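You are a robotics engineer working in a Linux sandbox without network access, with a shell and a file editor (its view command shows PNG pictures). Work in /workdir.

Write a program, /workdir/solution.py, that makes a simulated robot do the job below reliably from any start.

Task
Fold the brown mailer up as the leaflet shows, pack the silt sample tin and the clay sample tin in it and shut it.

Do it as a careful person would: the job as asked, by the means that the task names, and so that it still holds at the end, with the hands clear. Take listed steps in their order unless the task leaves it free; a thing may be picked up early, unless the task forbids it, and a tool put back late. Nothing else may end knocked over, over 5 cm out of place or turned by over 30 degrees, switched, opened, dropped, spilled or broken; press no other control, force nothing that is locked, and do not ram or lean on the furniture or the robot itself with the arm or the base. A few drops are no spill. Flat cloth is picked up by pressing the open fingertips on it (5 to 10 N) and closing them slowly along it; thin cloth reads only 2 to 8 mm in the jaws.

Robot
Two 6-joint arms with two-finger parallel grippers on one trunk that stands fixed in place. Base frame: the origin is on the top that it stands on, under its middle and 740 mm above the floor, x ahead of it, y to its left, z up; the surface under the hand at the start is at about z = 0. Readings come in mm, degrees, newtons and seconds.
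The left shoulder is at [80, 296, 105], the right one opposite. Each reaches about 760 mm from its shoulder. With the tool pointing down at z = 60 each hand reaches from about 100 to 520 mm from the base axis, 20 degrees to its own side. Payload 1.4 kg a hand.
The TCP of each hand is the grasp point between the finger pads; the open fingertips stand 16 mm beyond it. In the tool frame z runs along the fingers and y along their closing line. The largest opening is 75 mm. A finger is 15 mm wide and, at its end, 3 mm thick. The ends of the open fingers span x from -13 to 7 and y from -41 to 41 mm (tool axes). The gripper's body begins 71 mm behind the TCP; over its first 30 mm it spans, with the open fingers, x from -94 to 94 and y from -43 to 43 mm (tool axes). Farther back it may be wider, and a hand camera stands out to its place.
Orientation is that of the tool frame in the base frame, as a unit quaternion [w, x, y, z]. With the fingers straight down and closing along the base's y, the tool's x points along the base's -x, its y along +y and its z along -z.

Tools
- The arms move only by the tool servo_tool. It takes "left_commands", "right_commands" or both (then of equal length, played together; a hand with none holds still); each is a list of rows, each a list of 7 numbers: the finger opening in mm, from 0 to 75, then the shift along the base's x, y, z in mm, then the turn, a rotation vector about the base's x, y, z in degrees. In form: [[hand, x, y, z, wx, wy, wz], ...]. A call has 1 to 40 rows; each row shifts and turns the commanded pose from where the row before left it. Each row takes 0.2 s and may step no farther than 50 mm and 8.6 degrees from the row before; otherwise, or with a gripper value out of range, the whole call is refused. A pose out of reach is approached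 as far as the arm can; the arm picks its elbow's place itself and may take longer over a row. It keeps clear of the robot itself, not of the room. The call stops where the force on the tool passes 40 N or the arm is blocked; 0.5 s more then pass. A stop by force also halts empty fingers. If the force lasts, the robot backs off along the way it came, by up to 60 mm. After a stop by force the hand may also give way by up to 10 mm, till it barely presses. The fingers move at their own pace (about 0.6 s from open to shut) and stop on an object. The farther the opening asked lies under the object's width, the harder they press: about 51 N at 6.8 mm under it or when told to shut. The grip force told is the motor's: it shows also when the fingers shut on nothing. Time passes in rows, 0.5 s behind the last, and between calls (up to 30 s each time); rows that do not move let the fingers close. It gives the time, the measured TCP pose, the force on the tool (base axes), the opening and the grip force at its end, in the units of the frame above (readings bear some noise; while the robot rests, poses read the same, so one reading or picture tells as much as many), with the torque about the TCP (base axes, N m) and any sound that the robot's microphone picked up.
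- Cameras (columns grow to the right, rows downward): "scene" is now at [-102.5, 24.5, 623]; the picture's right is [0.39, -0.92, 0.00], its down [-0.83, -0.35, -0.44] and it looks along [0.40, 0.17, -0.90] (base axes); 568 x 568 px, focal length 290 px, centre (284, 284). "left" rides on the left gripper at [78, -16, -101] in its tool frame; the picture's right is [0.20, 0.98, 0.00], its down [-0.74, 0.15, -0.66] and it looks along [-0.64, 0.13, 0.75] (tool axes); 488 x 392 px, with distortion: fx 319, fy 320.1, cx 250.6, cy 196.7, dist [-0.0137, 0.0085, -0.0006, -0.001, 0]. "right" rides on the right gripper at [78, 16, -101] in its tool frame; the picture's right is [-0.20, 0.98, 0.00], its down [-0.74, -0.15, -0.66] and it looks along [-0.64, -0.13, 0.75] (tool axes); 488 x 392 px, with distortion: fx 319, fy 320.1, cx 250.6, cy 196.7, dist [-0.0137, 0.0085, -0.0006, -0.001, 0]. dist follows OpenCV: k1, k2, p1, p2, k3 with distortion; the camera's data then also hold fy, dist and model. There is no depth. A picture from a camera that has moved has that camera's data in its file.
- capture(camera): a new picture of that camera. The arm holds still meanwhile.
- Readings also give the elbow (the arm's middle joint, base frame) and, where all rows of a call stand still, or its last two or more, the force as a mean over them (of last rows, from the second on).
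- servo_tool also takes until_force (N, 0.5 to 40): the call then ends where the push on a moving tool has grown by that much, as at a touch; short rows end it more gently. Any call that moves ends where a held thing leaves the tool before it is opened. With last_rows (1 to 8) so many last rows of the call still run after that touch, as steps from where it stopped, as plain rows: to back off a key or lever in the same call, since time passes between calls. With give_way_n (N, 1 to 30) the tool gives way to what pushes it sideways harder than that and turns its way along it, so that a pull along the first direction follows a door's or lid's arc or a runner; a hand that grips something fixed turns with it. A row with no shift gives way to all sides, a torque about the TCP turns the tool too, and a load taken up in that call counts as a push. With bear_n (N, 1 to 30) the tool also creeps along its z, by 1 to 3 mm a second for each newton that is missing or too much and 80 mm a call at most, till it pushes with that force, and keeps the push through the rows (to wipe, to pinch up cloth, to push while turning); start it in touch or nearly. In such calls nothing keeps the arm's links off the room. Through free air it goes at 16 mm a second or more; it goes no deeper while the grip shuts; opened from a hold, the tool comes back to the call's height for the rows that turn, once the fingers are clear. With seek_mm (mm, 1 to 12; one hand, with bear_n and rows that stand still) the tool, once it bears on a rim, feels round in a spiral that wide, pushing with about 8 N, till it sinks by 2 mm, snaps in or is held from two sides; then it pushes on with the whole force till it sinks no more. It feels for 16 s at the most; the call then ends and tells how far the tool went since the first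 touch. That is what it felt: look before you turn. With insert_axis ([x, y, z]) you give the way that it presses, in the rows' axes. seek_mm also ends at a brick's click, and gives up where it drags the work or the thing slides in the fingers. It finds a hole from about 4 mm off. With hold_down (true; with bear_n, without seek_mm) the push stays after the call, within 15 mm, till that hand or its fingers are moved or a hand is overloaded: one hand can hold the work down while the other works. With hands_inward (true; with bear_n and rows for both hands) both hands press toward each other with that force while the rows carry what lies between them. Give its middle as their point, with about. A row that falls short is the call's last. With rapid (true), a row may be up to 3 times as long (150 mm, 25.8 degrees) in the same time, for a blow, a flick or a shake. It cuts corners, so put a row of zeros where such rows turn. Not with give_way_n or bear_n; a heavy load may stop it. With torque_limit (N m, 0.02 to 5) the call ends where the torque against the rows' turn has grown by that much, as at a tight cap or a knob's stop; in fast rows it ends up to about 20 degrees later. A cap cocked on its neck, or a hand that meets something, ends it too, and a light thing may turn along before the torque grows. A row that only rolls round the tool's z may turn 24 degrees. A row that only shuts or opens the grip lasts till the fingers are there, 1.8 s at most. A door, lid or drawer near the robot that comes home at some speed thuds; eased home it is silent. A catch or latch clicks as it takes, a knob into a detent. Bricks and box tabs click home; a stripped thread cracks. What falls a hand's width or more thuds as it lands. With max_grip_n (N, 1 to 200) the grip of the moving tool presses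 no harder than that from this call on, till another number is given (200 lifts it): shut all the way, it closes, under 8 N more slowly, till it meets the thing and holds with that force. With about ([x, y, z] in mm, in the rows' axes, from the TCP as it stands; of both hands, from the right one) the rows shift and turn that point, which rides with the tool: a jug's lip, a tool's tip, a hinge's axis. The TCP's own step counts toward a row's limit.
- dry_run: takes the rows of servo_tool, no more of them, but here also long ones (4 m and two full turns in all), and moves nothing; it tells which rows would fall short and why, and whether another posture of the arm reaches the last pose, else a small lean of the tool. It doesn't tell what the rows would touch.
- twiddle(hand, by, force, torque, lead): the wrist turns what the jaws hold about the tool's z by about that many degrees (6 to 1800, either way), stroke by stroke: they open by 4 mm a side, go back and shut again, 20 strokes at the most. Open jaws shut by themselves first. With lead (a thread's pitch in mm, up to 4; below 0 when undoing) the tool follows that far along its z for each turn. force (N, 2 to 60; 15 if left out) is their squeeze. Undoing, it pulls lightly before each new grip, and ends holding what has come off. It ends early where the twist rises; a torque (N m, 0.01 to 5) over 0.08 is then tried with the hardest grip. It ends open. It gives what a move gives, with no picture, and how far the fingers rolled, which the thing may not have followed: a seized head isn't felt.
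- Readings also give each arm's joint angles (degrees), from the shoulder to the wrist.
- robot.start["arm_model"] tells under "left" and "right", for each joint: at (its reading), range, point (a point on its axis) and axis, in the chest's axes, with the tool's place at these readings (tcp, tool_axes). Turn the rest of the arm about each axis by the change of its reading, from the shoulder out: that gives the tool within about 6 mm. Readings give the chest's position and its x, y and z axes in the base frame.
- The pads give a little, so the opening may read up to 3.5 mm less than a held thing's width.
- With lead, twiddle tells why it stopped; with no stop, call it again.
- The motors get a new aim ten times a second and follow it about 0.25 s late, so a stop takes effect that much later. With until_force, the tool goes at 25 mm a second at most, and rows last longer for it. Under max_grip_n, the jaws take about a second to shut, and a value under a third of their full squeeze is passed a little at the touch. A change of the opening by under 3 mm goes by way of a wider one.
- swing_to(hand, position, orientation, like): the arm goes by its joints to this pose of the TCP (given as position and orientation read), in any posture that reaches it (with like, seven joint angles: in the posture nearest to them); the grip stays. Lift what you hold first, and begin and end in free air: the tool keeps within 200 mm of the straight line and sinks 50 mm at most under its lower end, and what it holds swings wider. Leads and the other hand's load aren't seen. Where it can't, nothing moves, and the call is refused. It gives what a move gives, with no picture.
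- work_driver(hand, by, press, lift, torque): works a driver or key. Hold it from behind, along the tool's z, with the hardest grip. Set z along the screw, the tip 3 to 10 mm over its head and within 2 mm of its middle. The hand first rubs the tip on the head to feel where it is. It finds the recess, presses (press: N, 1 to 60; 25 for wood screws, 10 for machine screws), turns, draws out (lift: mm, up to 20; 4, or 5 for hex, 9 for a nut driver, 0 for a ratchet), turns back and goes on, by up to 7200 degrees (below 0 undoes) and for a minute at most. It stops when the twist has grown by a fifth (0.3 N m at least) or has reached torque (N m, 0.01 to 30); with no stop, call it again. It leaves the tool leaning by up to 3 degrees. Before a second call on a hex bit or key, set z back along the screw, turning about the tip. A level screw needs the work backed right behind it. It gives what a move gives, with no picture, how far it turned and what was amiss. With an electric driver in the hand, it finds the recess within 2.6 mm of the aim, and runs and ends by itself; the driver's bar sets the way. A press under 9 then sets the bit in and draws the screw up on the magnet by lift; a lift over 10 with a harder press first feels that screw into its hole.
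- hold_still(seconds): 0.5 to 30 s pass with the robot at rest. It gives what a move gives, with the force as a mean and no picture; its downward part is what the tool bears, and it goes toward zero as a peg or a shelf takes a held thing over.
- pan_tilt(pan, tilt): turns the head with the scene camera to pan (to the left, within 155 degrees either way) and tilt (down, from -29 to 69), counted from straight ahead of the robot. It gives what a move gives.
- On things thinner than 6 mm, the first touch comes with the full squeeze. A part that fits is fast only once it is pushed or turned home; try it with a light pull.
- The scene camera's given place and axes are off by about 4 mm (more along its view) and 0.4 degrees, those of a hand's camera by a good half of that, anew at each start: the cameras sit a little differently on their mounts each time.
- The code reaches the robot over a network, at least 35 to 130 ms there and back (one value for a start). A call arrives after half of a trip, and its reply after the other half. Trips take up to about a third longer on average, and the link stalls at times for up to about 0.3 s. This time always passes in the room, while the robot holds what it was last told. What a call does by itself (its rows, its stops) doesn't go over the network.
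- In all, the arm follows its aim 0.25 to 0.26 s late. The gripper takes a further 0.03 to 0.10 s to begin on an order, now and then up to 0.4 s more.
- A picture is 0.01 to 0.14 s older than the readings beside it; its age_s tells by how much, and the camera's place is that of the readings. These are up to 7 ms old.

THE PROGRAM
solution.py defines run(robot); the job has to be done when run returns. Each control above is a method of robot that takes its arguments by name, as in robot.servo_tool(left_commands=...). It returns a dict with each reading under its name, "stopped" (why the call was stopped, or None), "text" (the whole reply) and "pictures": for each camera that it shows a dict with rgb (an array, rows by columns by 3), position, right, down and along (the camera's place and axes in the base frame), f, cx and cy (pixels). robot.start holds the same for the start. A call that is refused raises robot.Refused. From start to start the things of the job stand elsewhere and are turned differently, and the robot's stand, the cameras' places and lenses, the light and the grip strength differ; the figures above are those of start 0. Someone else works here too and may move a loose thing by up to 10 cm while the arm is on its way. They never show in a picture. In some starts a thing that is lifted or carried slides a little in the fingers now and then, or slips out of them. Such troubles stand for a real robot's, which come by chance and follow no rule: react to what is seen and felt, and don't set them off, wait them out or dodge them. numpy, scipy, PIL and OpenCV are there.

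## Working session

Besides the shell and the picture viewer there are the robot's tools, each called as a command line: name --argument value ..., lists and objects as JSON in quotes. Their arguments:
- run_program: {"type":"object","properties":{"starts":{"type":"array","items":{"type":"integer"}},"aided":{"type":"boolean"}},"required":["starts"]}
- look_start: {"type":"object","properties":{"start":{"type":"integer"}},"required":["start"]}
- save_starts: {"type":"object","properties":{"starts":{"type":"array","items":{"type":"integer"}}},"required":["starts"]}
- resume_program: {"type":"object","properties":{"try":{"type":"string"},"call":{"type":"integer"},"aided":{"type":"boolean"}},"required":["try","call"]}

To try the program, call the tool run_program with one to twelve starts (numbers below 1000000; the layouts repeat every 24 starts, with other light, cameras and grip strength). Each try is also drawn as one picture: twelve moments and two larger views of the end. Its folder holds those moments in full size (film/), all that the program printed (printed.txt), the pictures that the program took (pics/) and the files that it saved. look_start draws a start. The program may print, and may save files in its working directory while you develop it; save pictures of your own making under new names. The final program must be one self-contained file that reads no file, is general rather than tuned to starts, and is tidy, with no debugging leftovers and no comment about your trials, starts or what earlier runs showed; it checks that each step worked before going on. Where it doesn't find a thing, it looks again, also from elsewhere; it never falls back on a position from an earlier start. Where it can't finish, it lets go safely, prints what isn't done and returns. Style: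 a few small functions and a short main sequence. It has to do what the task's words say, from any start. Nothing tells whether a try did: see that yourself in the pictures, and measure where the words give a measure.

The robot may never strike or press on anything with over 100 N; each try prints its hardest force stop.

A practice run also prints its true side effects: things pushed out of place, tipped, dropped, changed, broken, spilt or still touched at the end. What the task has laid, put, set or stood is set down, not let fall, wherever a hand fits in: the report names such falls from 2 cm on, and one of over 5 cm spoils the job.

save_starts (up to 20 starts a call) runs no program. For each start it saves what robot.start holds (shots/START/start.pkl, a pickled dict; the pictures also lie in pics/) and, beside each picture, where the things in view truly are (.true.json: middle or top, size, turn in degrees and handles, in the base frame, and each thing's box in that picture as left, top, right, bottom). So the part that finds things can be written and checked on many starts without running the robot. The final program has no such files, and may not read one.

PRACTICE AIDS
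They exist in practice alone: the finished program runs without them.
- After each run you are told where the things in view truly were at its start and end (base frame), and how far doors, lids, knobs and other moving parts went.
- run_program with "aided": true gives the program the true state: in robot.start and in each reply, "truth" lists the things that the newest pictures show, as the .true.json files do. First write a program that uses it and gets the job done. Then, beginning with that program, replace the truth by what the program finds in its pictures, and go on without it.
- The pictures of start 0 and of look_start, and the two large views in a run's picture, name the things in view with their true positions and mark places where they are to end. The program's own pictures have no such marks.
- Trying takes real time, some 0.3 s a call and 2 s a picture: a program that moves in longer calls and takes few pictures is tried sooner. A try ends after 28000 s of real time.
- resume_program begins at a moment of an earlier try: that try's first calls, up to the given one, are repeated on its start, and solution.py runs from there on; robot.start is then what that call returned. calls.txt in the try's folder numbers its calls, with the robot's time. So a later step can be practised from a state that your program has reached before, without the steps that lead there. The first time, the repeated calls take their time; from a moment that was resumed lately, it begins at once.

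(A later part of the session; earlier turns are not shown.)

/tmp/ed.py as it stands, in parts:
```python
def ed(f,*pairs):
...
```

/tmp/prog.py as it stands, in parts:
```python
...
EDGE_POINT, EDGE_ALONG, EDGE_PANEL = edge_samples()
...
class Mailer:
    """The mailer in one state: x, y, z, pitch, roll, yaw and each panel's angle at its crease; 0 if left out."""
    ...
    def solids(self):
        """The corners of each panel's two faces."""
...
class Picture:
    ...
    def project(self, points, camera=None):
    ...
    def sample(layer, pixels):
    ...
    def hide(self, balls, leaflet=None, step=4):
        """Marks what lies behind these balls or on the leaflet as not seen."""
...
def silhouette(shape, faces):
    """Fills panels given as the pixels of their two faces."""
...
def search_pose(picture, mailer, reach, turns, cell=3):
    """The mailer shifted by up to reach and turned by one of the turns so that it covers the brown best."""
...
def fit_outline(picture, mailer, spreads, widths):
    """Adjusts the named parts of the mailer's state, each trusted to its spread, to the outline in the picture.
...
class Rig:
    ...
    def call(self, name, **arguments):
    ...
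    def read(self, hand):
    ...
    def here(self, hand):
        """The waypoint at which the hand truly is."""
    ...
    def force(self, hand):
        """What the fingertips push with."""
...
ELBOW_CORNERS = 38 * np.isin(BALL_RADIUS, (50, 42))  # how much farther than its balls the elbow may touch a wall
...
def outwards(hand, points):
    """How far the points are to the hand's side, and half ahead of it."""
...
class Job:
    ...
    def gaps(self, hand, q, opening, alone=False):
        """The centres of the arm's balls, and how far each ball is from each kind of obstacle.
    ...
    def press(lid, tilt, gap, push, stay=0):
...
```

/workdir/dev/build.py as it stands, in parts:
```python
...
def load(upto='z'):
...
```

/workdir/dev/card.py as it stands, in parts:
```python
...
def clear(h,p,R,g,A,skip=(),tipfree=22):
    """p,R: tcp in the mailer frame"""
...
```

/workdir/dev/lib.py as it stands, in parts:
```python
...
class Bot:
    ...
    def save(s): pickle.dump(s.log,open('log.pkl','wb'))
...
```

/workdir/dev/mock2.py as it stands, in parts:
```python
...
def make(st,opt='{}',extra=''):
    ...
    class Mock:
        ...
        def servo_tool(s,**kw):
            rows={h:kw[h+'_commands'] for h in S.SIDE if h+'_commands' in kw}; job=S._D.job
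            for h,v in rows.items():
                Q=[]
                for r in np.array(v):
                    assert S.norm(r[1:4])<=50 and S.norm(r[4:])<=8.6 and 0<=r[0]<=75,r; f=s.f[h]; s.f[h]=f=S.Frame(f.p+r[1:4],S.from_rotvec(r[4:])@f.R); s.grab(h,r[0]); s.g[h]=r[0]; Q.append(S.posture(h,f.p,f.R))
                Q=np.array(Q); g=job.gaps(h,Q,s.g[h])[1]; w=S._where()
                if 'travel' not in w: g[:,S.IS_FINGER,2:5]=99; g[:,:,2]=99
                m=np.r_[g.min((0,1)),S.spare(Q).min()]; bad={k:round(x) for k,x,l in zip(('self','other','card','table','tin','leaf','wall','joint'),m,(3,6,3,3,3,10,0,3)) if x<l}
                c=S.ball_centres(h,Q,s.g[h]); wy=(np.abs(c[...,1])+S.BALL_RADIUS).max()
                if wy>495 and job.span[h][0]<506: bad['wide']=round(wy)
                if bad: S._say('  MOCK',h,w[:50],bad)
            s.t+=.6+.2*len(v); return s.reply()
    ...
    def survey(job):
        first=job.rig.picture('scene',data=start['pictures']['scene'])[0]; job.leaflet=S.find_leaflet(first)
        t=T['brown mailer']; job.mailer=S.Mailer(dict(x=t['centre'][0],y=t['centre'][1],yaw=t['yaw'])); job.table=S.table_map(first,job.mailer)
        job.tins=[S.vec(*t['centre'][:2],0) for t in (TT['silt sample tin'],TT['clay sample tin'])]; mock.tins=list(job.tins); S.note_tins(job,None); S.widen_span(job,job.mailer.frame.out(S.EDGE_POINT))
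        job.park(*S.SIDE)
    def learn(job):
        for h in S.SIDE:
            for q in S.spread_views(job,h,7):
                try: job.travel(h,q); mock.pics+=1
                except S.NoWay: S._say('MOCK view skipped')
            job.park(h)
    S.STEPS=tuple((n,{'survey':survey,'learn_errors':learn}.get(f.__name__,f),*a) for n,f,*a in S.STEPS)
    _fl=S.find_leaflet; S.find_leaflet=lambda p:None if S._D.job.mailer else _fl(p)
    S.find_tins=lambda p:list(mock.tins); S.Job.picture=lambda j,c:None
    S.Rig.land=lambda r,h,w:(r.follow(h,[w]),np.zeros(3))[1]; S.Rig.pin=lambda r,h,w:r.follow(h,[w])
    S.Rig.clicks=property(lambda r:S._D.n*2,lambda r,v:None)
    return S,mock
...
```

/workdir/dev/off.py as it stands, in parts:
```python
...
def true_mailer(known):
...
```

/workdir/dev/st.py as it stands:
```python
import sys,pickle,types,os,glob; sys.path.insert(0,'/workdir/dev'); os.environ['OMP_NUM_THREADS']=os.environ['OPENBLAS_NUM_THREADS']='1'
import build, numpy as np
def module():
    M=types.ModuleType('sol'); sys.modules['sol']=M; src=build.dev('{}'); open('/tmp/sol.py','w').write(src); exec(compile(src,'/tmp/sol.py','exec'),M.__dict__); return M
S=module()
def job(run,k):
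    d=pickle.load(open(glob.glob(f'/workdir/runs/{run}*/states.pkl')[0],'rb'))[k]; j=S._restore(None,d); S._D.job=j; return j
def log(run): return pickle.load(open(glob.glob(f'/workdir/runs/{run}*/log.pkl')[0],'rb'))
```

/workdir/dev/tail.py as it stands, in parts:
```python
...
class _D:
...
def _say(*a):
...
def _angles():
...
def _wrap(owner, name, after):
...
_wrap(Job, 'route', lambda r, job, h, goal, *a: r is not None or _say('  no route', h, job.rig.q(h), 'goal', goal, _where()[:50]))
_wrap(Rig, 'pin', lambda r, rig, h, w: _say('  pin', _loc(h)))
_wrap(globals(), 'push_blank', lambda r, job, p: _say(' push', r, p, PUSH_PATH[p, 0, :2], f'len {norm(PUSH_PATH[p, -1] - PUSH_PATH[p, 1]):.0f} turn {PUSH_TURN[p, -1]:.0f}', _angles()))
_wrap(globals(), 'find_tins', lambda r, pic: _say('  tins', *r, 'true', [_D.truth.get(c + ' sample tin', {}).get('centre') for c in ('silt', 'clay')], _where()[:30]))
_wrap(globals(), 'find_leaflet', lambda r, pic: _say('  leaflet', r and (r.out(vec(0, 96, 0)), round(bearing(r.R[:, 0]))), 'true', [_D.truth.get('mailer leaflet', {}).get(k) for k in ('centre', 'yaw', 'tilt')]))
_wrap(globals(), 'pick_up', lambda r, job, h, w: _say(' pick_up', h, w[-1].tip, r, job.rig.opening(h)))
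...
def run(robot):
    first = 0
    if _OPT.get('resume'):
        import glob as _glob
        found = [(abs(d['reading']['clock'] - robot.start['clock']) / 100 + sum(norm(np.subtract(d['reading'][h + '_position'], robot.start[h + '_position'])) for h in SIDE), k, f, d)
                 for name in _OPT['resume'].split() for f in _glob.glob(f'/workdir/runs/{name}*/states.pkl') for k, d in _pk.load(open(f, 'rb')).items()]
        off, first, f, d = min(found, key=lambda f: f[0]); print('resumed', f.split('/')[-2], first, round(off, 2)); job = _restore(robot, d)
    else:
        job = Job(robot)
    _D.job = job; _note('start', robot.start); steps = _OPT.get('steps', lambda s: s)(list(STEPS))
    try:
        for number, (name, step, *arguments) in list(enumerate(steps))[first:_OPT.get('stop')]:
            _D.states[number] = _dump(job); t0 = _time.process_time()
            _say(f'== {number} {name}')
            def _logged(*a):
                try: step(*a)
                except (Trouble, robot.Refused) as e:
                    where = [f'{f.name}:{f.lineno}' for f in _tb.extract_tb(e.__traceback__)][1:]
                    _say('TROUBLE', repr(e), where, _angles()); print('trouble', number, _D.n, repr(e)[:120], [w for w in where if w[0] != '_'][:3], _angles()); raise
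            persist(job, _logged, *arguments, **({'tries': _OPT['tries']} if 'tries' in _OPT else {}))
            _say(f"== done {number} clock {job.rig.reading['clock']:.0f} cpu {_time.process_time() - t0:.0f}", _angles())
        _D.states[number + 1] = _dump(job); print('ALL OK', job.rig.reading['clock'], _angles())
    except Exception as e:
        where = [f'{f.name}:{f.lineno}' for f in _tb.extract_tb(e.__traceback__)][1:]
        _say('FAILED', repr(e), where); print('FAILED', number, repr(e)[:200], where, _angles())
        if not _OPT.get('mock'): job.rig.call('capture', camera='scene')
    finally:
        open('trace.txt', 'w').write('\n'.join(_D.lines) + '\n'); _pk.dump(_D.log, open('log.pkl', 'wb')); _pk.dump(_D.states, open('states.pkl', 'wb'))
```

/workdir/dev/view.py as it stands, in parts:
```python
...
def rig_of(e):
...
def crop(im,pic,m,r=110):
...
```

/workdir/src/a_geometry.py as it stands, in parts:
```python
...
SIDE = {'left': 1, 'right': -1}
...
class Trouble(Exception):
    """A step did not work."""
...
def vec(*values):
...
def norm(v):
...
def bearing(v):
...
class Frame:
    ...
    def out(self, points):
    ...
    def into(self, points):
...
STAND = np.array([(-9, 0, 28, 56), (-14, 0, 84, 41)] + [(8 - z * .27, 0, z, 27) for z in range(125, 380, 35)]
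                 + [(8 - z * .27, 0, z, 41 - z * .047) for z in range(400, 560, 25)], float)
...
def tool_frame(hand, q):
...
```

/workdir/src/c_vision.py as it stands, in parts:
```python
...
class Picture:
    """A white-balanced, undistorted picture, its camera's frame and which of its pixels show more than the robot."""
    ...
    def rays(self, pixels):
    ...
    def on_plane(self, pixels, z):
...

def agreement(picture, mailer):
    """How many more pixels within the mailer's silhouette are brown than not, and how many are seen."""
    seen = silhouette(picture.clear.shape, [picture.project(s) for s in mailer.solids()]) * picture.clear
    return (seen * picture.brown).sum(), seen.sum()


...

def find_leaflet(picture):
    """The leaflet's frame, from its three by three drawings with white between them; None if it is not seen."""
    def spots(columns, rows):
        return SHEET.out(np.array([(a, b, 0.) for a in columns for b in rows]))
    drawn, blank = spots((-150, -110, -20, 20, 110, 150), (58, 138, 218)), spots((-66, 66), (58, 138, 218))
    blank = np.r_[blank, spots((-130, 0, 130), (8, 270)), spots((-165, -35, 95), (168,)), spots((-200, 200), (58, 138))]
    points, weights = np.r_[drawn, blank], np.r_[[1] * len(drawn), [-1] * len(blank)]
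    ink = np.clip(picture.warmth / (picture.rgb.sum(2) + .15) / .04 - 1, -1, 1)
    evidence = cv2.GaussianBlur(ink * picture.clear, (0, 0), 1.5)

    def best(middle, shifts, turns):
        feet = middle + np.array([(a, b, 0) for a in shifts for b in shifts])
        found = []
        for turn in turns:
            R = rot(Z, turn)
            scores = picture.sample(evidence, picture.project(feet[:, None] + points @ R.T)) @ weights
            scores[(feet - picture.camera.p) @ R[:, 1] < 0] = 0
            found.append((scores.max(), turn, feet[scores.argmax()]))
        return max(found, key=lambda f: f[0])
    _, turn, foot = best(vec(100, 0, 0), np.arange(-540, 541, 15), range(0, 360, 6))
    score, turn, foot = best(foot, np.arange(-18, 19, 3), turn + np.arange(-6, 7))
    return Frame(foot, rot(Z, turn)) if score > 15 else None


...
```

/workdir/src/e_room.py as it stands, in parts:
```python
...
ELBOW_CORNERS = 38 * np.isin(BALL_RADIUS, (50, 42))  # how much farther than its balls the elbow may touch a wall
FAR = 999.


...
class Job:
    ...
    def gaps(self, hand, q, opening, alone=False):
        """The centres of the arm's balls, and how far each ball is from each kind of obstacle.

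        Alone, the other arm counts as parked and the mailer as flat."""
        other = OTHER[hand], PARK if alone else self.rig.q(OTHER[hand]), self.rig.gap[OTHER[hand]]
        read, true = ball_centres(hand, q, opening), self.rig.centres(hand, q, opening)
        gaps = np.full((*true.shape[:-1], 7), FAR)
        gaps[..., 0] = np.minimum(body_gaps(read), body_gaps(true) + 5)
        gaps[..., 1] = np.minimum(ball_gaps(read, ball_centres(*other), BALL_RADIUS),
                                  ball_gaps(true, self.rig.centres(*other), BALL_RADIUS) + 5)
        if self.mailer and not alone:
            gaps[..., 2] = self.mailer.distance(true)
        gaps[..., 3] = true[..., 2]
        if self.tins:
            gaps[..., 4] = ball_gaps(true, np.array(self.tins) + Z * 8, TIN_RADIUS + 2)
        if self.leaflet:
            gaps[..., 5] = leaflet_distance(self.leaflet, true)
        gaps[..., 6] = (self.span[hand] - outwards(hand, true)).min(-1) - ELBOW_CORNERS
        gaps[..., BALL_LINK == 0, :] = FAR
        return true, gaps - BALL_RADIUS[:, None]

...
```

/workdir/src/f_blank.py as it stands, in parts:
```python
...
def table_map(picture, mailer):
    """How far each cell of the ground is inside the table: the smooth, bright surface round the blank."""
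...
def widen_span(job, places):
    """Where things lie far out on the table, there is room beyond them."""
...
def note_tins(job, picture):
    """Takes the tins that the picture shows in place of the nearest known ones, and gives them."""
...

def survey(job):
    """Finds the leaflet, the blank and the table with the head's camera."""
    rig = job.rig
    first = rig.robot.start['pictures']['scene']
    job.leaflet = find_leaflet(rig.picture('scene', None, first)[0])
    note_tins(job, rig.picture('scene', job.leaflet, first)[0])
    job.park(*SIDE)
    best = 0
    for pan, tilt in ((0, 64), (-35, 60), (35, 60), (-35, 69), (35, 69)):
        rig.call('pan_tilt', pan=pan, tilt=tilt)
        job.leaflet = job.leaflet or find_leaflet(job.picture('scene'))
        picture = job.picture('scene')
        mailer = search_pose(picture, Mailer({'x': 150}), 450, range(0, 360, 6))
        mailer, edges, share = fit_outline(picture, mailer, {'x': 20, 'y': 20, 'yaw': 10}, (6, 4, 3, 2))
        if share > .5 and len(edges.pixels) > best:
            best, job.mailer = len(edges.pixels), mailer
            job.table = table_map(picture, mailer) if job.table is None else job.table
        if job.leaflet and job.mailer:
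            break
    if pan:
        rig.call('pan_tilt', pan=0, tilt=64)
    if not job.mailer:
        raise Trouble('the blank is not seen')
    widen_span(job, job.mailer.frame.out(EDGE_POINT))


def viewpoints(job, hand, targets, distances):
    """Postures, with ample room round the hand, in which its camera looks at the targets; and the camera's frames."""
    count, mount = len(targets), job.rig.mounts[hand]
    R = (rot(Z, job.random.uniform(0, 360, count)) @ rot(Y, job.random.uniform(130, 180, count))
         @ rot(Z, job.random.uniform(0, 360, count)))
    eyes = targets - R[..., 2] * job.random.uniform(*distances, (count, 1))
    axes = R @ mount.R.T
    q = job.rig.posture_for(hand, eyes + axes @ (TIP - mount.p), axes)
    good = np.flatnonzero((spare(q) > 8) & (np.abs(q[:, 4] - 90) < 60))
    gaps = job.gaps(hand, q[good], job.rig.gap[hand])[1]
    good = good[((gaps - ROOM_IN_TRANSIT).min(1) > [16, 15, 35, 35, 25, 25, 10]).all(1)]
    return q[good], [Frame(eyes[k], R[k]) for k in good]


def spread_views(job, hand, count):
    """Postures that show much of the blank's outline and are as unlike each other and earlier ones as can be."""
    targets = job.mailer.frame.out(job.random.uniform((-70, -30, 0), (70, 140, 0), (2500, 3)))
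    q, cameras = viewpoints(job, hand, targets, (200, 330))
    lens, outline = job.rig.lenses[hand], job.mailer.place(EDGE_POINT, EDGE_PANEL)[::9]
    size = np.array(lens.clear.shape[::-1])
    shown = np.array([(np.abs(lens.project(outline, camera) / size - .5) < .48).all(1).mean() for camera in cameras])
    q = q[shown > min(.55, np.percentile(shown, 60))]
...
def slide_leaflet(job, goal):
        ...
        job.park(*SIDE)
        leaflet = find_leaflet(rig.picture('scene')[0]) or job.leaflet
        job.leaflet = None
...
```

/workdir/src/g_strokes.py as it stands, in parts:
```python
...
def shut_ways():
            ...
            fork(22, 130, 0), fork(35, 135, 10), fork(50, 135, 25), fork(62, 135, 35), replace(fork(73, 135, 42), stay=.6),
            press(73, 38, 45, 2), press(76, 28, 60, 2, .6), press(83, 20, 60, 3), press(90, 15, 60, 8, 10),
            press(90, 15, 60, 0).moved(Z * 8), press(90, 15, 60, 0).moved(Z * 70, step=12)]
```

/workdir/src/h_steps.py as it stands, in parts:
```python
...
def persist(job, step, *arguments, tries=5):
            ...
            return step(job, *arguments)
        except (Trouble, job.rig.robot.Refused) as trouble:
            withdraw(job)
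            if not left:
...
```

View /tmp/m.png

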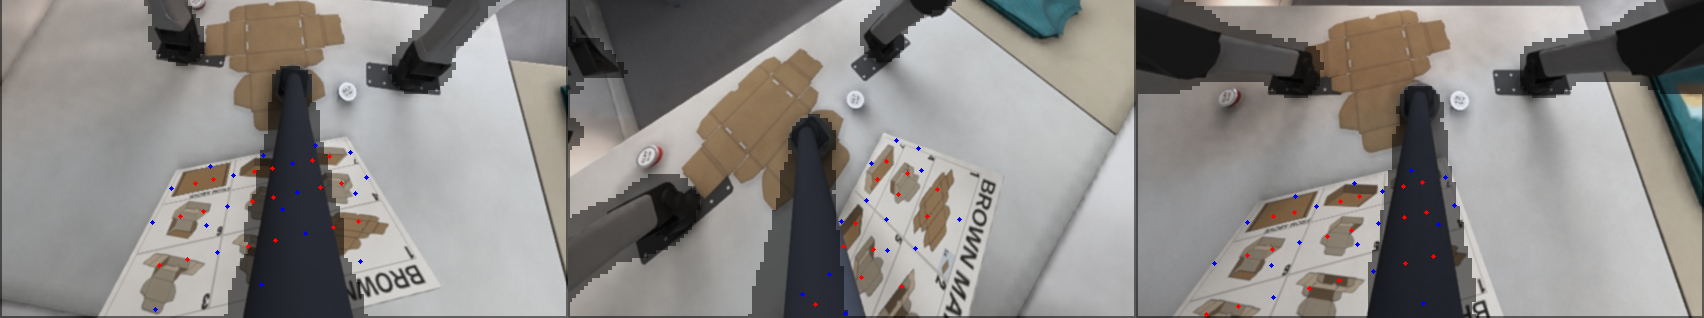

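```bash
cd /workdir/dev; python3 - <<'E'
from ed import ed
ed('c','''def find_leaflet(picture):
    """The leaflet's frame, from its three by three drawings with white between them; None if it is not seen."""''',
'''def find_leaflet(pictures, mailer=None):
    """The leaflet's frame, from its three by three drawings with white between them; None if it is not seen."""''',
'''    ink = np.clip(picture.warmth / (picture.rgb.sum(2) + .15) / .04 - 1, -1, 1)
    evidence = cv2.GaussianBlur(ink * picture.clear, (0, 0), 1.5)
''','''    inks = []
    for picture in pictures:
        seen = picture.clear * (1 - covered(picture, mailer) if mailer else 1)
        inks.append(cv2.GaussianBlur(np.clip(picture.warmth / (picture.rgb.sum(2) + .15) / .04 - 1, -1, 1) * seen, (0, 0), 1.5))
''',
'''            scores = picture.sample(evidence, picture.project(feet[:, None] + points @ R.T)) @ weights
            scores[(feet - picture.camera.p) @ R[:, 1] < 0] = 0
''','''            places = feet[:, None] + points @ R.T
            scores = np.mean([picture.sample(ink, picture.project(places)) for picture, ink in zip(pictures, inks)], 0) @ weights
            scores[(feet - pictures[0].camera.p) @ R[:, 1] < 0] = 0
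''',"if score > 15 else None","if score > (12 if mailer else 15) else None",
'''def agreement(picture, mailer):''','''def covered(picture, mailer):
    return silhouette(picture.clear.shape, [picture.project(s) for s in mailer.solids()])


def agreement(picture, mailer):''',
"seen = silhouette(picture.clear.shape, [picture.project(s) for s in mailer.solids()]) * picture.clear","seen = covered(picture, mailer) * picture.clear")
f=open('/workdir/src/f_blank.py').read()
old=f[f.index('def survey'):f.index('def viewpoints')]
ed('f',old,'''def survey(job):
    """Finds the leaflet, the blank and the table with the head's camera. The head turns little, as a shelf may be behind it."""
    rig = job.rig
    first = rig.robot.start['pictures']['scene']
    job.leaflet = find_leaflet([rig.picture('scene', None, first)[0]])
    note_tins(job, rig.picture('scene', job.leaflet, first)[0])
    job.park(*SIDE)
    pictures, found = [], []
    for pan in (-30, 30, 0):
        rig.call('pan_tilt', pan=pan, tilt=64)
        picture = rig.picture('scene')[0]
        mailer = search_pose(picture, Mailer({'x': 150}), 450, range(0, 360, 6))
        mailer, edges, share = fit_outline(picture, mailer, {'x': 20, 'y': 20, 'yaw': 10}, (6, 4, 3, 2))
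        pictures.append(picture)
        found += [(len(edges.pixels), mailer)] if share > .5 else []
    if not found:
        raise Trouble('the blank is not seen')
    job.mailer = max(found, key=lambda f: f[0])[1]
    job.leaflet = find_leaflet(pictures, job.mailer) or job.leaflet
    for picture in pictures:
        picture.hide(STAND, job.leaflet)
        note_tins(job, picture)
    job.table = table_map(pictures[-1], job.mailer)
    widen_span(job, job.mailer.frame.out(EDGE_POINT))


''',"find_leaflet(rig.picture('scene')[0]) or job.leaflet","find_leaflet([rig.picture('scene')[0]], job.mailer) or job.leaflet")
ed('tail.py',"lambda r, pic: _say('  leaflet'","lambda r, *a: _say('  leaflet'")
ed('mock2.py',"S.find_leaflet(first)","S.find_leaflet([first])","lambda p:None if S._D.job.mailer else _fl(p)","lambda p,m=None:None if S._D.job.mailer else _fl(p)","if wy>495 and job.span[h][0]<506: bad['wide']=round(wy)","pass")
E
grep -n "silhouette(" ../src/*.py; cat ed.py; cat > tt.py <<'E'
from st import *
import time
for r in ('087_start77','087_start93','087_start94','087_start85','087_start88'):
    j=job(r,1); print(r,j.mailer.pose,j.span,j.leaflet.p,S.bearing(j.leaflet.R[:,0]))
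    for park in (S.PARK,S.vec(-25,-15,95,72,90,0),S.vec(-45,-15,95,72,90,0)):
      j.rig.sent['right']=S.tool_frame('right',park)
      print(park[0],j.gaps('right',park[None],75)[1].min((0,1)),end=' ')
      for d in ((200,330),(300,420),(400,500)):
        t=j.mailer.frame.out(j.random.uniform((-70, -30, 0), (70, 140, 0), (5000, 3))); print(len(S.viewpoints(j,'left',t,d)[0]),end=' ')
      print()
E
python3 tt.py
```

```text
../src/c_vision.py:52:def silhouette(shape, faces):
../src/c_vision.py:61:    return silhouette(picture.clear.shape, [picture.project(s) for s in mailer.solids()])
../src/c_vision.py:80:        inside = silhouette((2 * size + 1,) * 2, [s[..., :2] / cell + size for s in shadows])
../src/c_vision.py:114:    mask = silhouette(picture.clear.shape, [picture.project(s) for s in mailer.solids()])
def ed(f,*pairs):
    import glob
    p=glob.glob(f'/workdir/src/{f}_*.py')[0] if len(f)==1 else f
    s=open(p).read()
    for a,b in zip(pairs[::2],pairs[1::2]):
        assert s.count(a)==1,(s.count(a),a)
        s=s.replace(a,b)
    open(p,'w').write(s)
087_start77 [ 249.9 -351.7  -75.3] {'left': array([505., 535.]), 'right': array([505., 535.])} [ 469. -156.    0.] -54.00000000000002
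12.0 [ 96.9 364.7 122.5 115.4 343.8 237.1  79.1] 0 7 22 
-25.0 [ 96.9 489.6 122.8 115.4 348.  319.7 -25.6] 21 46 42 
-45.0 [ 96.9 476.  123.4 115.4 349.9 391.4 -42.3] 30 35 34 
087_start93 [ 287.3 -302.1  -79.1] {'left': array([505., 535.]), 'right': array([ 860. , 1345.7])} [ 445. -123.    0.] -36.000000000000014
12.0 [ 96.9 364.7 146.6 115.4 200.7 226.2 462.2] 0 17 31 
-25.0 [ 96.9 489.6 147.4 115.4 204.5 342.7 388.2] 40 61 49 
-45.0 [ 96.9 476.  148.4 115.4 206.6 362.  316.1] 48 47 41 
087_start94 [ 237.1 -366.6  -23.2] {'left': array([505., 535.]), 'right': array([ 690. , 1530.3])} [ 421. -135.    0.] -46.00000000000001
12.0 [ 96.9 364.7 112.4 115.4 214.  211.2 292.2] 5 28 34 
-25.0 [ 96.9 489.6 112.4 115.4 217.9 310.  218.2] 37 66 58 
-45.0 [ 96.9 476.  112.4 115.4 220.  365.1 146.1] 47 55 47 
087_start85 [ 139.1 -134.5   72.2] {'left': array([505., 535.]), 'right': array([666., 535.])} [-179. -354.    0.] 82.0
12.0 [ 96.9 364.7 112.4 115.4 172.  241.8  79.1] 169 148 30 
-25.0 [ 96.9 489.6 112.4 115.4 168.4 241.9 -25.6] 189 142 51 
-45.0 [ 96.9 476.  112.4 115.4 166.7 240.9 -42.3] 178 138 27 
087_start88 [124.5 106.8 -94.8] {'left': array([640. , 571.4]), 'right': array([505., 535.])} [427.  66.   0.] -87.0
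12.0 [ 96.9 364.7 217.5 115.4 133.3 220.3  79.1] 425 107 5 
-25.0 [ 96.9 489.6 221.3 115.4 136.4 308.2 -25.6] 371 129 7 
-45.0 [ 96.9 476.  223.1 115.4 137.8 391.8 -42.3] 409 133 9 
```

```bash
cd /workdir/dev; sed -i "s/    mask = silhouette(picture.clear.shape, \[picture.project(s) for s in mailer.solids()\])/    mask = covered(picture, mailer)/" ../src/c_vision.py; cat > tt.py <<'E'
from off import *
from PIL import Image
f='/workdir/runs/088_start77/pics/002_scene'; d=json.load(open(f+'.json')); d['rgb']=np.array(Image.open(f+'.png').convert('RGB')); p=Picture(d); print(p.camera.p)
a,b=p.on_plane(np.array([(358,322.),(430,372)]),0); print(a,b); n=np.cross(b-a,Z); n/=norm(n); n*=np.sign(n@a); print('wall',bearing(n),n@a)
for px in ((518,165),(500,105),(470,122)):
    r=p.rays(np.array(px,float)); print(px,p.camera.p+r*(n@a-n@p.camera.p)/(n@r))
Image.open(f+'.png').crop((284,0,568,420)).resize((852,1260),Image.LANCZOS).save('/tmp/m.png')
E
python3 tt.py
```

```text
[-159.9   85.9  654.4]
[125.3 637.8   0. ] [298.7 435.3   0. ]
wall 40.56004426863128 509.9461855308628
(518, 165) [240.5 503.3 568.9]
(500, 105) [197.7 553.3 647.6]
(470, 122) [177.  577.5 623.5]
```

View /tmp/m.png

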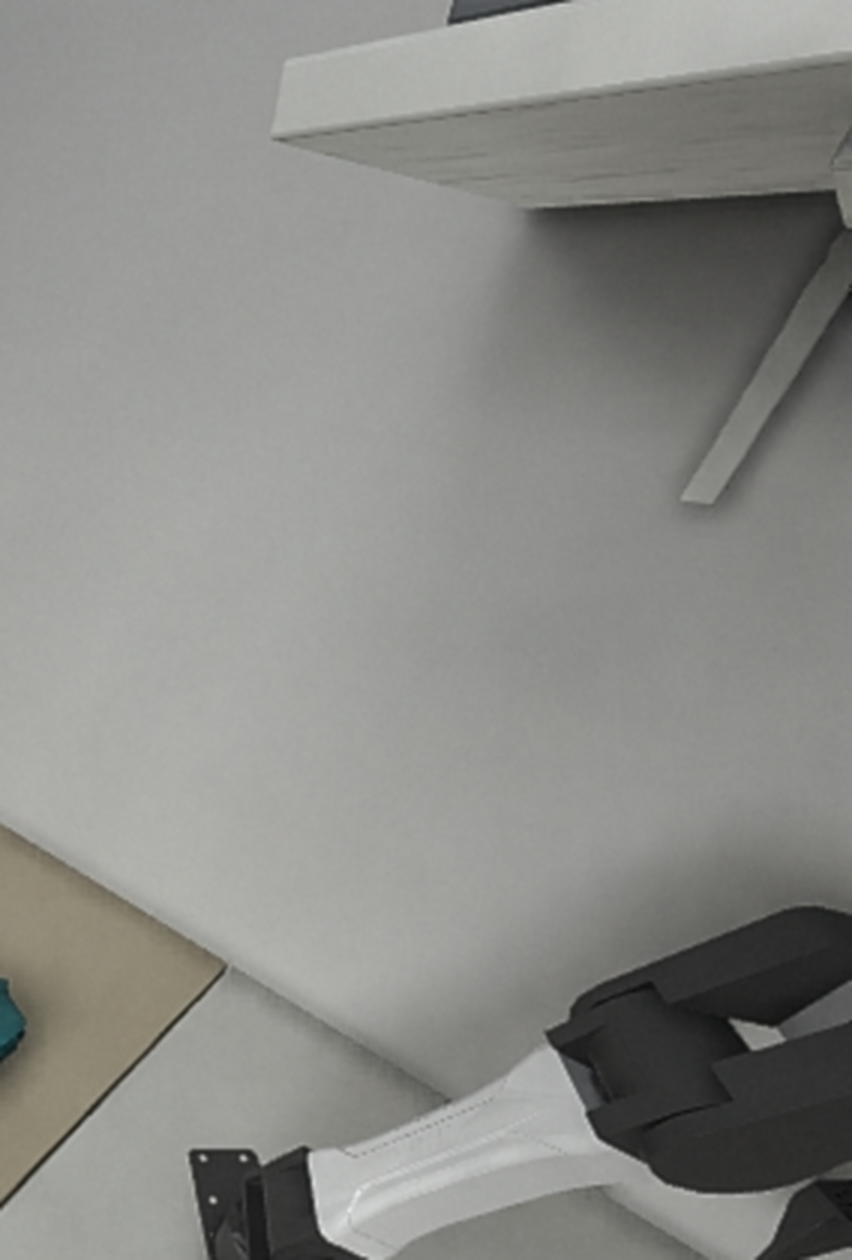

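```bash
cd /workdir/dev; grep -h -A14 "== 16" ../runs/087_start92/trace.txt | cut -c1-220; grep -h "stroke play_stroke<shut_lid" ../runs/087*/trace.txt | cut -c1-200; grep -h "done 16" ../runs/087*/trace.txt | cut -c1-200
```

```text
611 == 16 shutting the lid
614   look 0.93 err [ 1.5 -4.7  0.4] back 94  approach<play_stroke<shut_lid<persist
615    ! stroke<play_stroke<shut_lid<persist ['stopped in row 21 (right hand): the held thing left the tool; the commanded pose is now the measured one']
618  stroke play_stroke<shut_lid<persist r [  0.9 -54.9 117.6] F[0.8 0.8 0.8] g60.1 front=89 back=91 lid=87 flap=92 lfea=90 lbea=90 lwi=93 lwa=90 lri=81 lli=98 rfea=90 rbea=90 rwi=97 rwa=90 rri=80 rli=99 @214,-41,-96
622   look 0.95 err [ 1.2 -5.1  0.1] back 94 {'lid': 90} check<shut_lid<persist
622 == done 16 clock 1194 cpu 0 front=89 back=91 lid=87 flap=92 lfea=90 lbea=90 lwi=93 lwa=90 lri=81 lli=98 rfea=90 rbea=90 rwi=97 rwa=90 rri=80 rli=99 @214,-41,-96
622 == 17 putting the leaflet back
622 == done 17 clock 1194 cpu 0 front=89 back=91 lid=87 flap=92 lfea=90 lbea=90 lwi=93 lwa=90 lri=81 lli=98 rfea=90 rbea=90 rwi=97 rwa=90 rri=80 rli=99 @214,-41,-96
596  stroke play_stroke<shut_lid<persist r [  1.6 -56.4 119.3] F[ 0.3 -0.9  1.5] g60.5 front=89 back=91 lid=90 flap=89 lfea=90 lbea=90 lwi=95 lwa=90 lri=80 lli=99 rfea=90 rbea=90 rwi=95 rwa=90 rri=80 
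683  stroke play_stroke<shut_lid<persist r [  1.  -56.5 118.9] F[ 0.  -0.4  1.5] g60.2 front=89 back=91 lid=89 flap=90 lfea=90 lbea=89 lwi=97 lwa=90 lri=81 lli=98 rfea=90 rbea=89 rwi=96 rwa=90 rri=83 
683  stroke play_stroke<shut_lid<persist r [ -0.1 -55.7 117.9] F[0.2 0.5 1.3] g59.9 front=89 back=91 lid=89 flap=90 lfea=90 lbea=89 lwi=96 lwa=90 lri=82 lli=97 rfea=90 rbea=90 rwi=96 rwa=90 rri=81 rli
606  stroke play_stroke<shut_lid<persist r [  0.1 -56.6 118.5] F[1.  0.1 1.1] g59.8 front=89 back=91 lid=91 flap=89 lfea=90 lbea=90 lwi=96 lwa=90 lri=81 lli=99 rfea=90 rbea=90 rwi=96 rwa=90 rri=82 rli
740  stroke play_stroke<shut_lid<persist r [  1.2 -57.4 117.2] F[-0.5 -0.6  1.4] g60.2 front=89 back=91 lid=90 flap=90 lfea=90 lbea=90 lwi=96 lwa=90 lri=80 lli=99 rfea=90 rbea=89 rwi=97 rwa=90 rri=81 
618  stroke play_stroke<shut_lid<persist r [  0.9 -54.9 117.6] F[0.8 0.8 0.8] g60.1 front=89 back=91 lid=87 flap=92 lfea=90 lbea=90 lwi=93 lwa=90 lri=81 lli=98 rfea=90 rbea=90 rwi=97 rwa=90 rri=80 rli
600 == done 16 clock 1172 cpu 0 front=89 back=91 lid=90 flap=89 lfea=90 lbea=90 lwi=95 lwa=90 lri=80 lli=99 rfea=90 rbea=90 rwi=95 rwa=90 rri=80 rli=99 @219,-46,-93
687 == done 16 clock 1288 cpu 0 front=89 back=91 lid=89 flap=90 lfea=90 lbea=89 lwi=97 lwa=90 lri=81 lli=98 rfea=90 rbea=89 rwi=96 rwa=90 rri=83 rli=96 @212,-40,-92
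686 == done 16 clock 1295 cpu 0 front=89 back=91 lid=89 flap=90 lfea=90 lbea=89 lwi=96 lwa=90 lri=82 lli=97 rfea=90 rbea=90 rwi=96 rwa=90 rri=81 rli=98 @217,-44,-94
610 == done 16 clock 1179 cpu 0 front=89 back=91 lid=91 flap=89 lfea=90 lbea=90 lwi=96 lwa=90 lri=81 lli=99 rfea=90 rbea=90 rwi=96 rwa=90 rri=82 rli=97 @212,-48,-95
744 == done 16 clock 1382 cpu 0 front=89 back=91 lid=90 flap=90 lfea=90 lbea=90 lwi=96 lwa=90 lri=80 lli=99 rfea=90 rbea=89 rwi=97 rwa=90 rri=81 rli=99 @220,-49,-94
622 == done 16 clock 1194 cpu 0 front=89 back=91 lid=87 flap=92 lfea=90 lbea=90 lwi=93 lwa=90 lri=81 lli=98 rfea=90 rbea=90 rwi=97 rwa=90 rri=80 rli=99 @214,-41,-96
```

```bash
cd /workdir/dev; cat > tt.py <<'E'
from view import *
for r in (72,74,76,79,88,92):
    L=load(f'087_start{r}')
    for e in L.values():
        if 'shut_lid' in e['where'] and e['name']=='hold_still':
            g=rig_of(e); f=Mailer(e['mailer']).frame; k=e['known']
            print(r,e['n'],f.into(g.here('right').tip),g.force('right')@f.R,{n:round(k[n]['now'],1) for n in ('lid','back wall','tuck flap','left lid wing','right lid wing')},[true_mailer(k).frame.into(np.array(k[t+' sample tin']['centre'])) for t in ('silt','clay')])
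E
python3 tt.py
```

```text
72 595 [  2.7 -56.6  47.8] [-1.2 -1.1 -1.2] {'lid': 90.5, 'back wall': 91.4, 'tuck flap': 89.1, 'left lid wing': 94.9, 'right lid wing': 95.4} [array([27.2, -2.6, 15. ]), array([-27.8,  -4.5,  15. ])]
74 682 [  1.3 -54.5  48.8] [-1.  -1.  -2.3] {'lid': 89.1, 'back wall': 91.4, 'tuck flap': 90.5, 'left lid wing': 96.7, 'right lid wing': 95.7} [array([27.2, -5.1, 15. ]), array([-26.9,  -3.9,  15. ])]
76 682 [  0.  -54.2  49. ] [-0.5 -0.5 -1.6] {'lid': 89.3, 'back wall': 91.4, 'tuck flap': 90.3, 'left lid wing': 95.5, 'right lid wing': 96.1} [array([-29.,  -1.,  15.]), array([27. ,  0.9, 15. ])]
79 605 [  1.9 -56.6  47.7] [-0.  -1.1 -1.4] {'lid': 90.6, 'back wall': 91.4, 'tuck flap': 88.9, 'left lid wing': 96.3, 'right lid wing': 96.1} [array([30.5, -4.4, 15. ]), array([-26.7,  -4.3,  15. ])]
88 739 [  1.7 -55.4  47.2] [-0.   0.1 -1.8] {'lid': 89.7, 'back wall': 91.4, 'tuck flap': 89.9, 'left lid wing': 96.2, 'right lid wing': 97.1} [array([31.3, -3.8, 15. ]), array([-28.,  -1.,  15.])]
92 617 [  0.9 -56.   47.9] [ 0.2 -0.6 -1.2] {'lid': 90.7, 'back wall': 91.4, 'tuck flap': 88.9, 'left lid wing': 92.6, 'right lid wing': 96.6} [array([23.5, -3.6, 15. ]), array([-24. ,  -1.5,  15. ])]
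```

```bash
cd /workdir/dev; python3 - <<'E'
from ed import ed
ed('g',"press(90, 15, 60, 8, 10),","press(92.5, 15, 60, 8, 15),")
ed('h',"        except (Trouble, job.rig.robot.Refused) as trouble:\n            withdraw","        except (Trouble, job.rig.robot.Refused, ValueError, IndexError) as trouble:\n            withdraw")
ed('e',"gaps[..., 6] = (self.span[hand] - outwards(hand, true)).min(-1) - ELBOW_CORNERS","gaps[..., 6] = np.minimum((self.span[hand] - outwards(hand, true)).min(-1) - ELBOW_CORNERS, HEADROOM - true[..., 2])",
"FAR = 999.\n","HEADROOM = 560\nFAR = 999.\n")
ed('f','''    targets = job.mailer.frame.out(job.random.uniform((-70, -30, 0), (70, 140, 0), (2500, 3)))
    q, cameras = viewpoints(job, hand, targets, (200, 330))
''','''    for samples, distances in ((2500, (200, 330)), (10000, (250, 400)), (30000, (300, 480))):
        targets = job.mailer.frame.out(job.random.uniform((-70, -30, 0), (70, 140, 0), (samples, 3)))
        q, cameras = viewpoints(job, hand, targets, distances)
        if len(q) > 40:
            break
''')
ed('tail.py',"except (Trouble, robot.Refused) as e:","except Exception as e:",
"_wrap(Rig, 'pin',","_wrap(globals(), 'push_ear', lambda r, job, h, a, b: _say(' ear', _angles()))\n_wrap(Rig, 'pin',")
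ed('mock2.py',"    def survey(job):","    def survey(job):")
E
(timeout 550 python3 mock2.py "dict(steps=lambda s:s)" 22 13 > /tmp/o1.txt 2>&1 & timeout 550 python3 mock2.py "dict(steps=lambda s:s)" 5 18; wait); cat /tmp/o1.txt; for s in 22 13 5 18; do echo $s; grep "MOCK\|no route\|TROUBLE" /tmp/trace$s.txt | cut -c1-200 | head -20; done
```

```text
# 5 ALL OK 953.3999999999996 
   pics 105 cpu 40 pushes 4
# 18 ALL OK 919.7999999999998 
   pics 101 cpu 48 pushes 2
# 22 ALL OK 1025.7999999999997 
   pics 109 cpu 71 pushes 5
# 13 trouble 4 75 NoWay('no free way is found for the right arm') ['lay_blank:1457', 'push_blank:1424', 'park:958'] 
ALL OK 1015.7999999999997 
   pics 117 cpu 113 pushes 12
22
1   MOCK left servo_tool<travel<park<survey<persist {'wall': -5}
53   MOCK left servo_tool<slide_leaflet<make_room<persist {'leaf': -12}
54   MOCK left servo_tool<slide_leaflet<make_room<persist {'leaf': -46}
55   MOCK left servo_tool<slide_leaflet<make_room<persist {'leaf': -25}
103   no route left [123.8 -25.8 142.3  66.6 143.6 -52.3] goal [ 85.7  30.2  86.7  79.4 126.2 -79.3] travel<learn<persist
103 MOCK view skipped
283   MOCK right servo_tool<stroke<roll_side_in<lock_side<persist {'other': 4}
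308   MOCK left servo_tool<stroke<roll_side_in<lock_side<persist {'other': 4}
405   MOCK left servo_tool<slide_leaflet<put_leaflet_back<persist {'leaf': -12}
406   MOCK left servo_tool<slide_leaflet<put_leaflet_back<persist {'leaf': -11}
407   MOCK left servo_tool<slide_leaflet<put_leaflet_back<persist {'leaf': -25}
13
1   MOCK left servo_tool<travel<park<survey<persist {'wall': -66}
4   MOCK right servo_tool<travel<park<survey<persist {'wall': -67}
70   no route right [130.9  11.7 107.6  59.6 102.9  17.3] goal [94.9 30.8 79.3 72.7 86.  96. ] travel<reach<push_blank<lay_blank<persist
70   no route right [130.9  11.7 107.6  59.6 102.9  17.3] goal [ 94.9  29.1  81.8  67.5  58.1 -81.1] travel<reach<push_blank<lay_blank<persist
75   no route right [125.8  -1.  122.5  70.6  86.3 -94. ] goal [ 94.5  22.5  92.2  50.2  61.8 -80.4] travel<reach<push_blank<lay_blank<persist
75   no route right [125.8  -1.  122.5  70.6  86.3 -94. ] goal [ 12. -15.  95.  72.  90.   0.] travel<park<push_blank<lay_blank<persist
75 TROUBLE NoWay('no free way is found for the right arm') ['lay_blank:1457', '_g:2092', 'push_blank:1424', 'park:958', 'travel:947'] 
75   MOCK right servo_tool<let_go<withdraw<persist {'self': -3, 'joint': 1}
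77   MOCK right servo_tool<travel<park<withdraw<persist {'self': -2, 'joint': 2}
299   MOCK right servo_tool<stroke<roll_side_in<lock_side<persist {'other': 4}
324   MOCK left servo_tool<stroke<roll_side_in<lock_side<persist {'other': 4}
5
53   MOCK left servo_tool<slide_leaflet<make_room<persist {'leaf': -12}
54   MOCK left servo_tool<slide_leaflet<make_room<persist {'leaf': -46}
55   MOCK left servo_tool<slide_leaflet<make_room<persist {'leaf': -25}
101   no route right [ 79.3  16.7  87.1  76.9 125.6 -99.9] goal [136.1 -27.2 141.5  74.1 148.8 -98.6] travel<learn<persist
101 MOCK view skipped
271   MOCK right servo_tool<stroke<roll_side_in<lock_side<persist {'other': 4}
296   MOCK left servo_tool<stroke<roll_side_in<lock_side<persist {'other': 4}
376   MOCK left servo_tool<slide_leaflet<put_leaflet_back<persist {'leaf': -12}
377   MOCK left servo_tool<slide_leaflet<put_leaflet_back<persist {'leaf': -10}
378   MOCK left servo_tool<slide_leaflet<put_leaflet_back<persist {'leaf': -25}
18
1   MOCK left servo_tool<travel<park<survey<persist {'wall': -67}
4   MOCK right servo_tool<travel<park<survey<persist {'wall': -66}
101   no route right [ 84.6  20.7  82.7  79.5  84.3 107.7] goal [143.8 -22.9 141.1  72.3 147.9 -82.7] travel<learn<persist
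101 MOCK view skipped
267   MOCK right servo_tool<stroke<roll_side_in<lock_side<persist {'other': 4}
292   MOCK left servo_tool<stroke<roll_side_in<lock_side<persist {'other': 4}
```

```bash
cd /workdir; ls; wc -l src/*.py; ls dev | head -80; ls runs | tail -20
```

```text
dev
pics
runs
shots
solution.py
src
start0
  207 src/a_geometry.py
  105 src/b_things.py
  267 src/c_vision.py
  215 src/d_rig.py
  213 src/e_room.py
  452 src/f_blank.py
  233 src/g_strokes.py
  340 src/h_steps.py
 2032 total
__pycache__
at.py
body.py
build.py
cal.py
cam.py
card.py
coll.pkl
coll.py
design.py
e1.py
earopt.py
earopt2.py
earopt3.py
earopt4.py
earopt5.py
earopt6.py
ed.py
errfit.py
exp.py
flat.py
hist.py
jumps.py
kin.py
lands.pkl
lay24.py
leaf24.pkl
leaft.py
lib.py
mock.py
mock2.py
mont.py
off.py
probe_extra.py
pushfit.py
pushsim.py
pushsim2.py
rec.py
s1.py
s10.py
s11.py
s12.py
s13.py
s14.py
s15.py
s2.py
s3.py
s4.py
s5.py
s6.py
s7.py
s8.py
s9.py
scan.py
short.py
st.py
states.py
t1.py
t2.py
t3.py
t4.py
t5.py
t6.py
t7.py
t8.py
t9.py
tail.py
th18.pkl
tinset.py
topc.py
topmap.py
tt.py
view.py
083_start64
083_start65
084_start48
085_start48
086_start48
087_start72
087_start73
087_start74
087_start76
087_start77
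087_start79
087_start85
087_start88
087_start91
087_start92
087_start93
087_start94
088_start77
088_start85
089_start88
```

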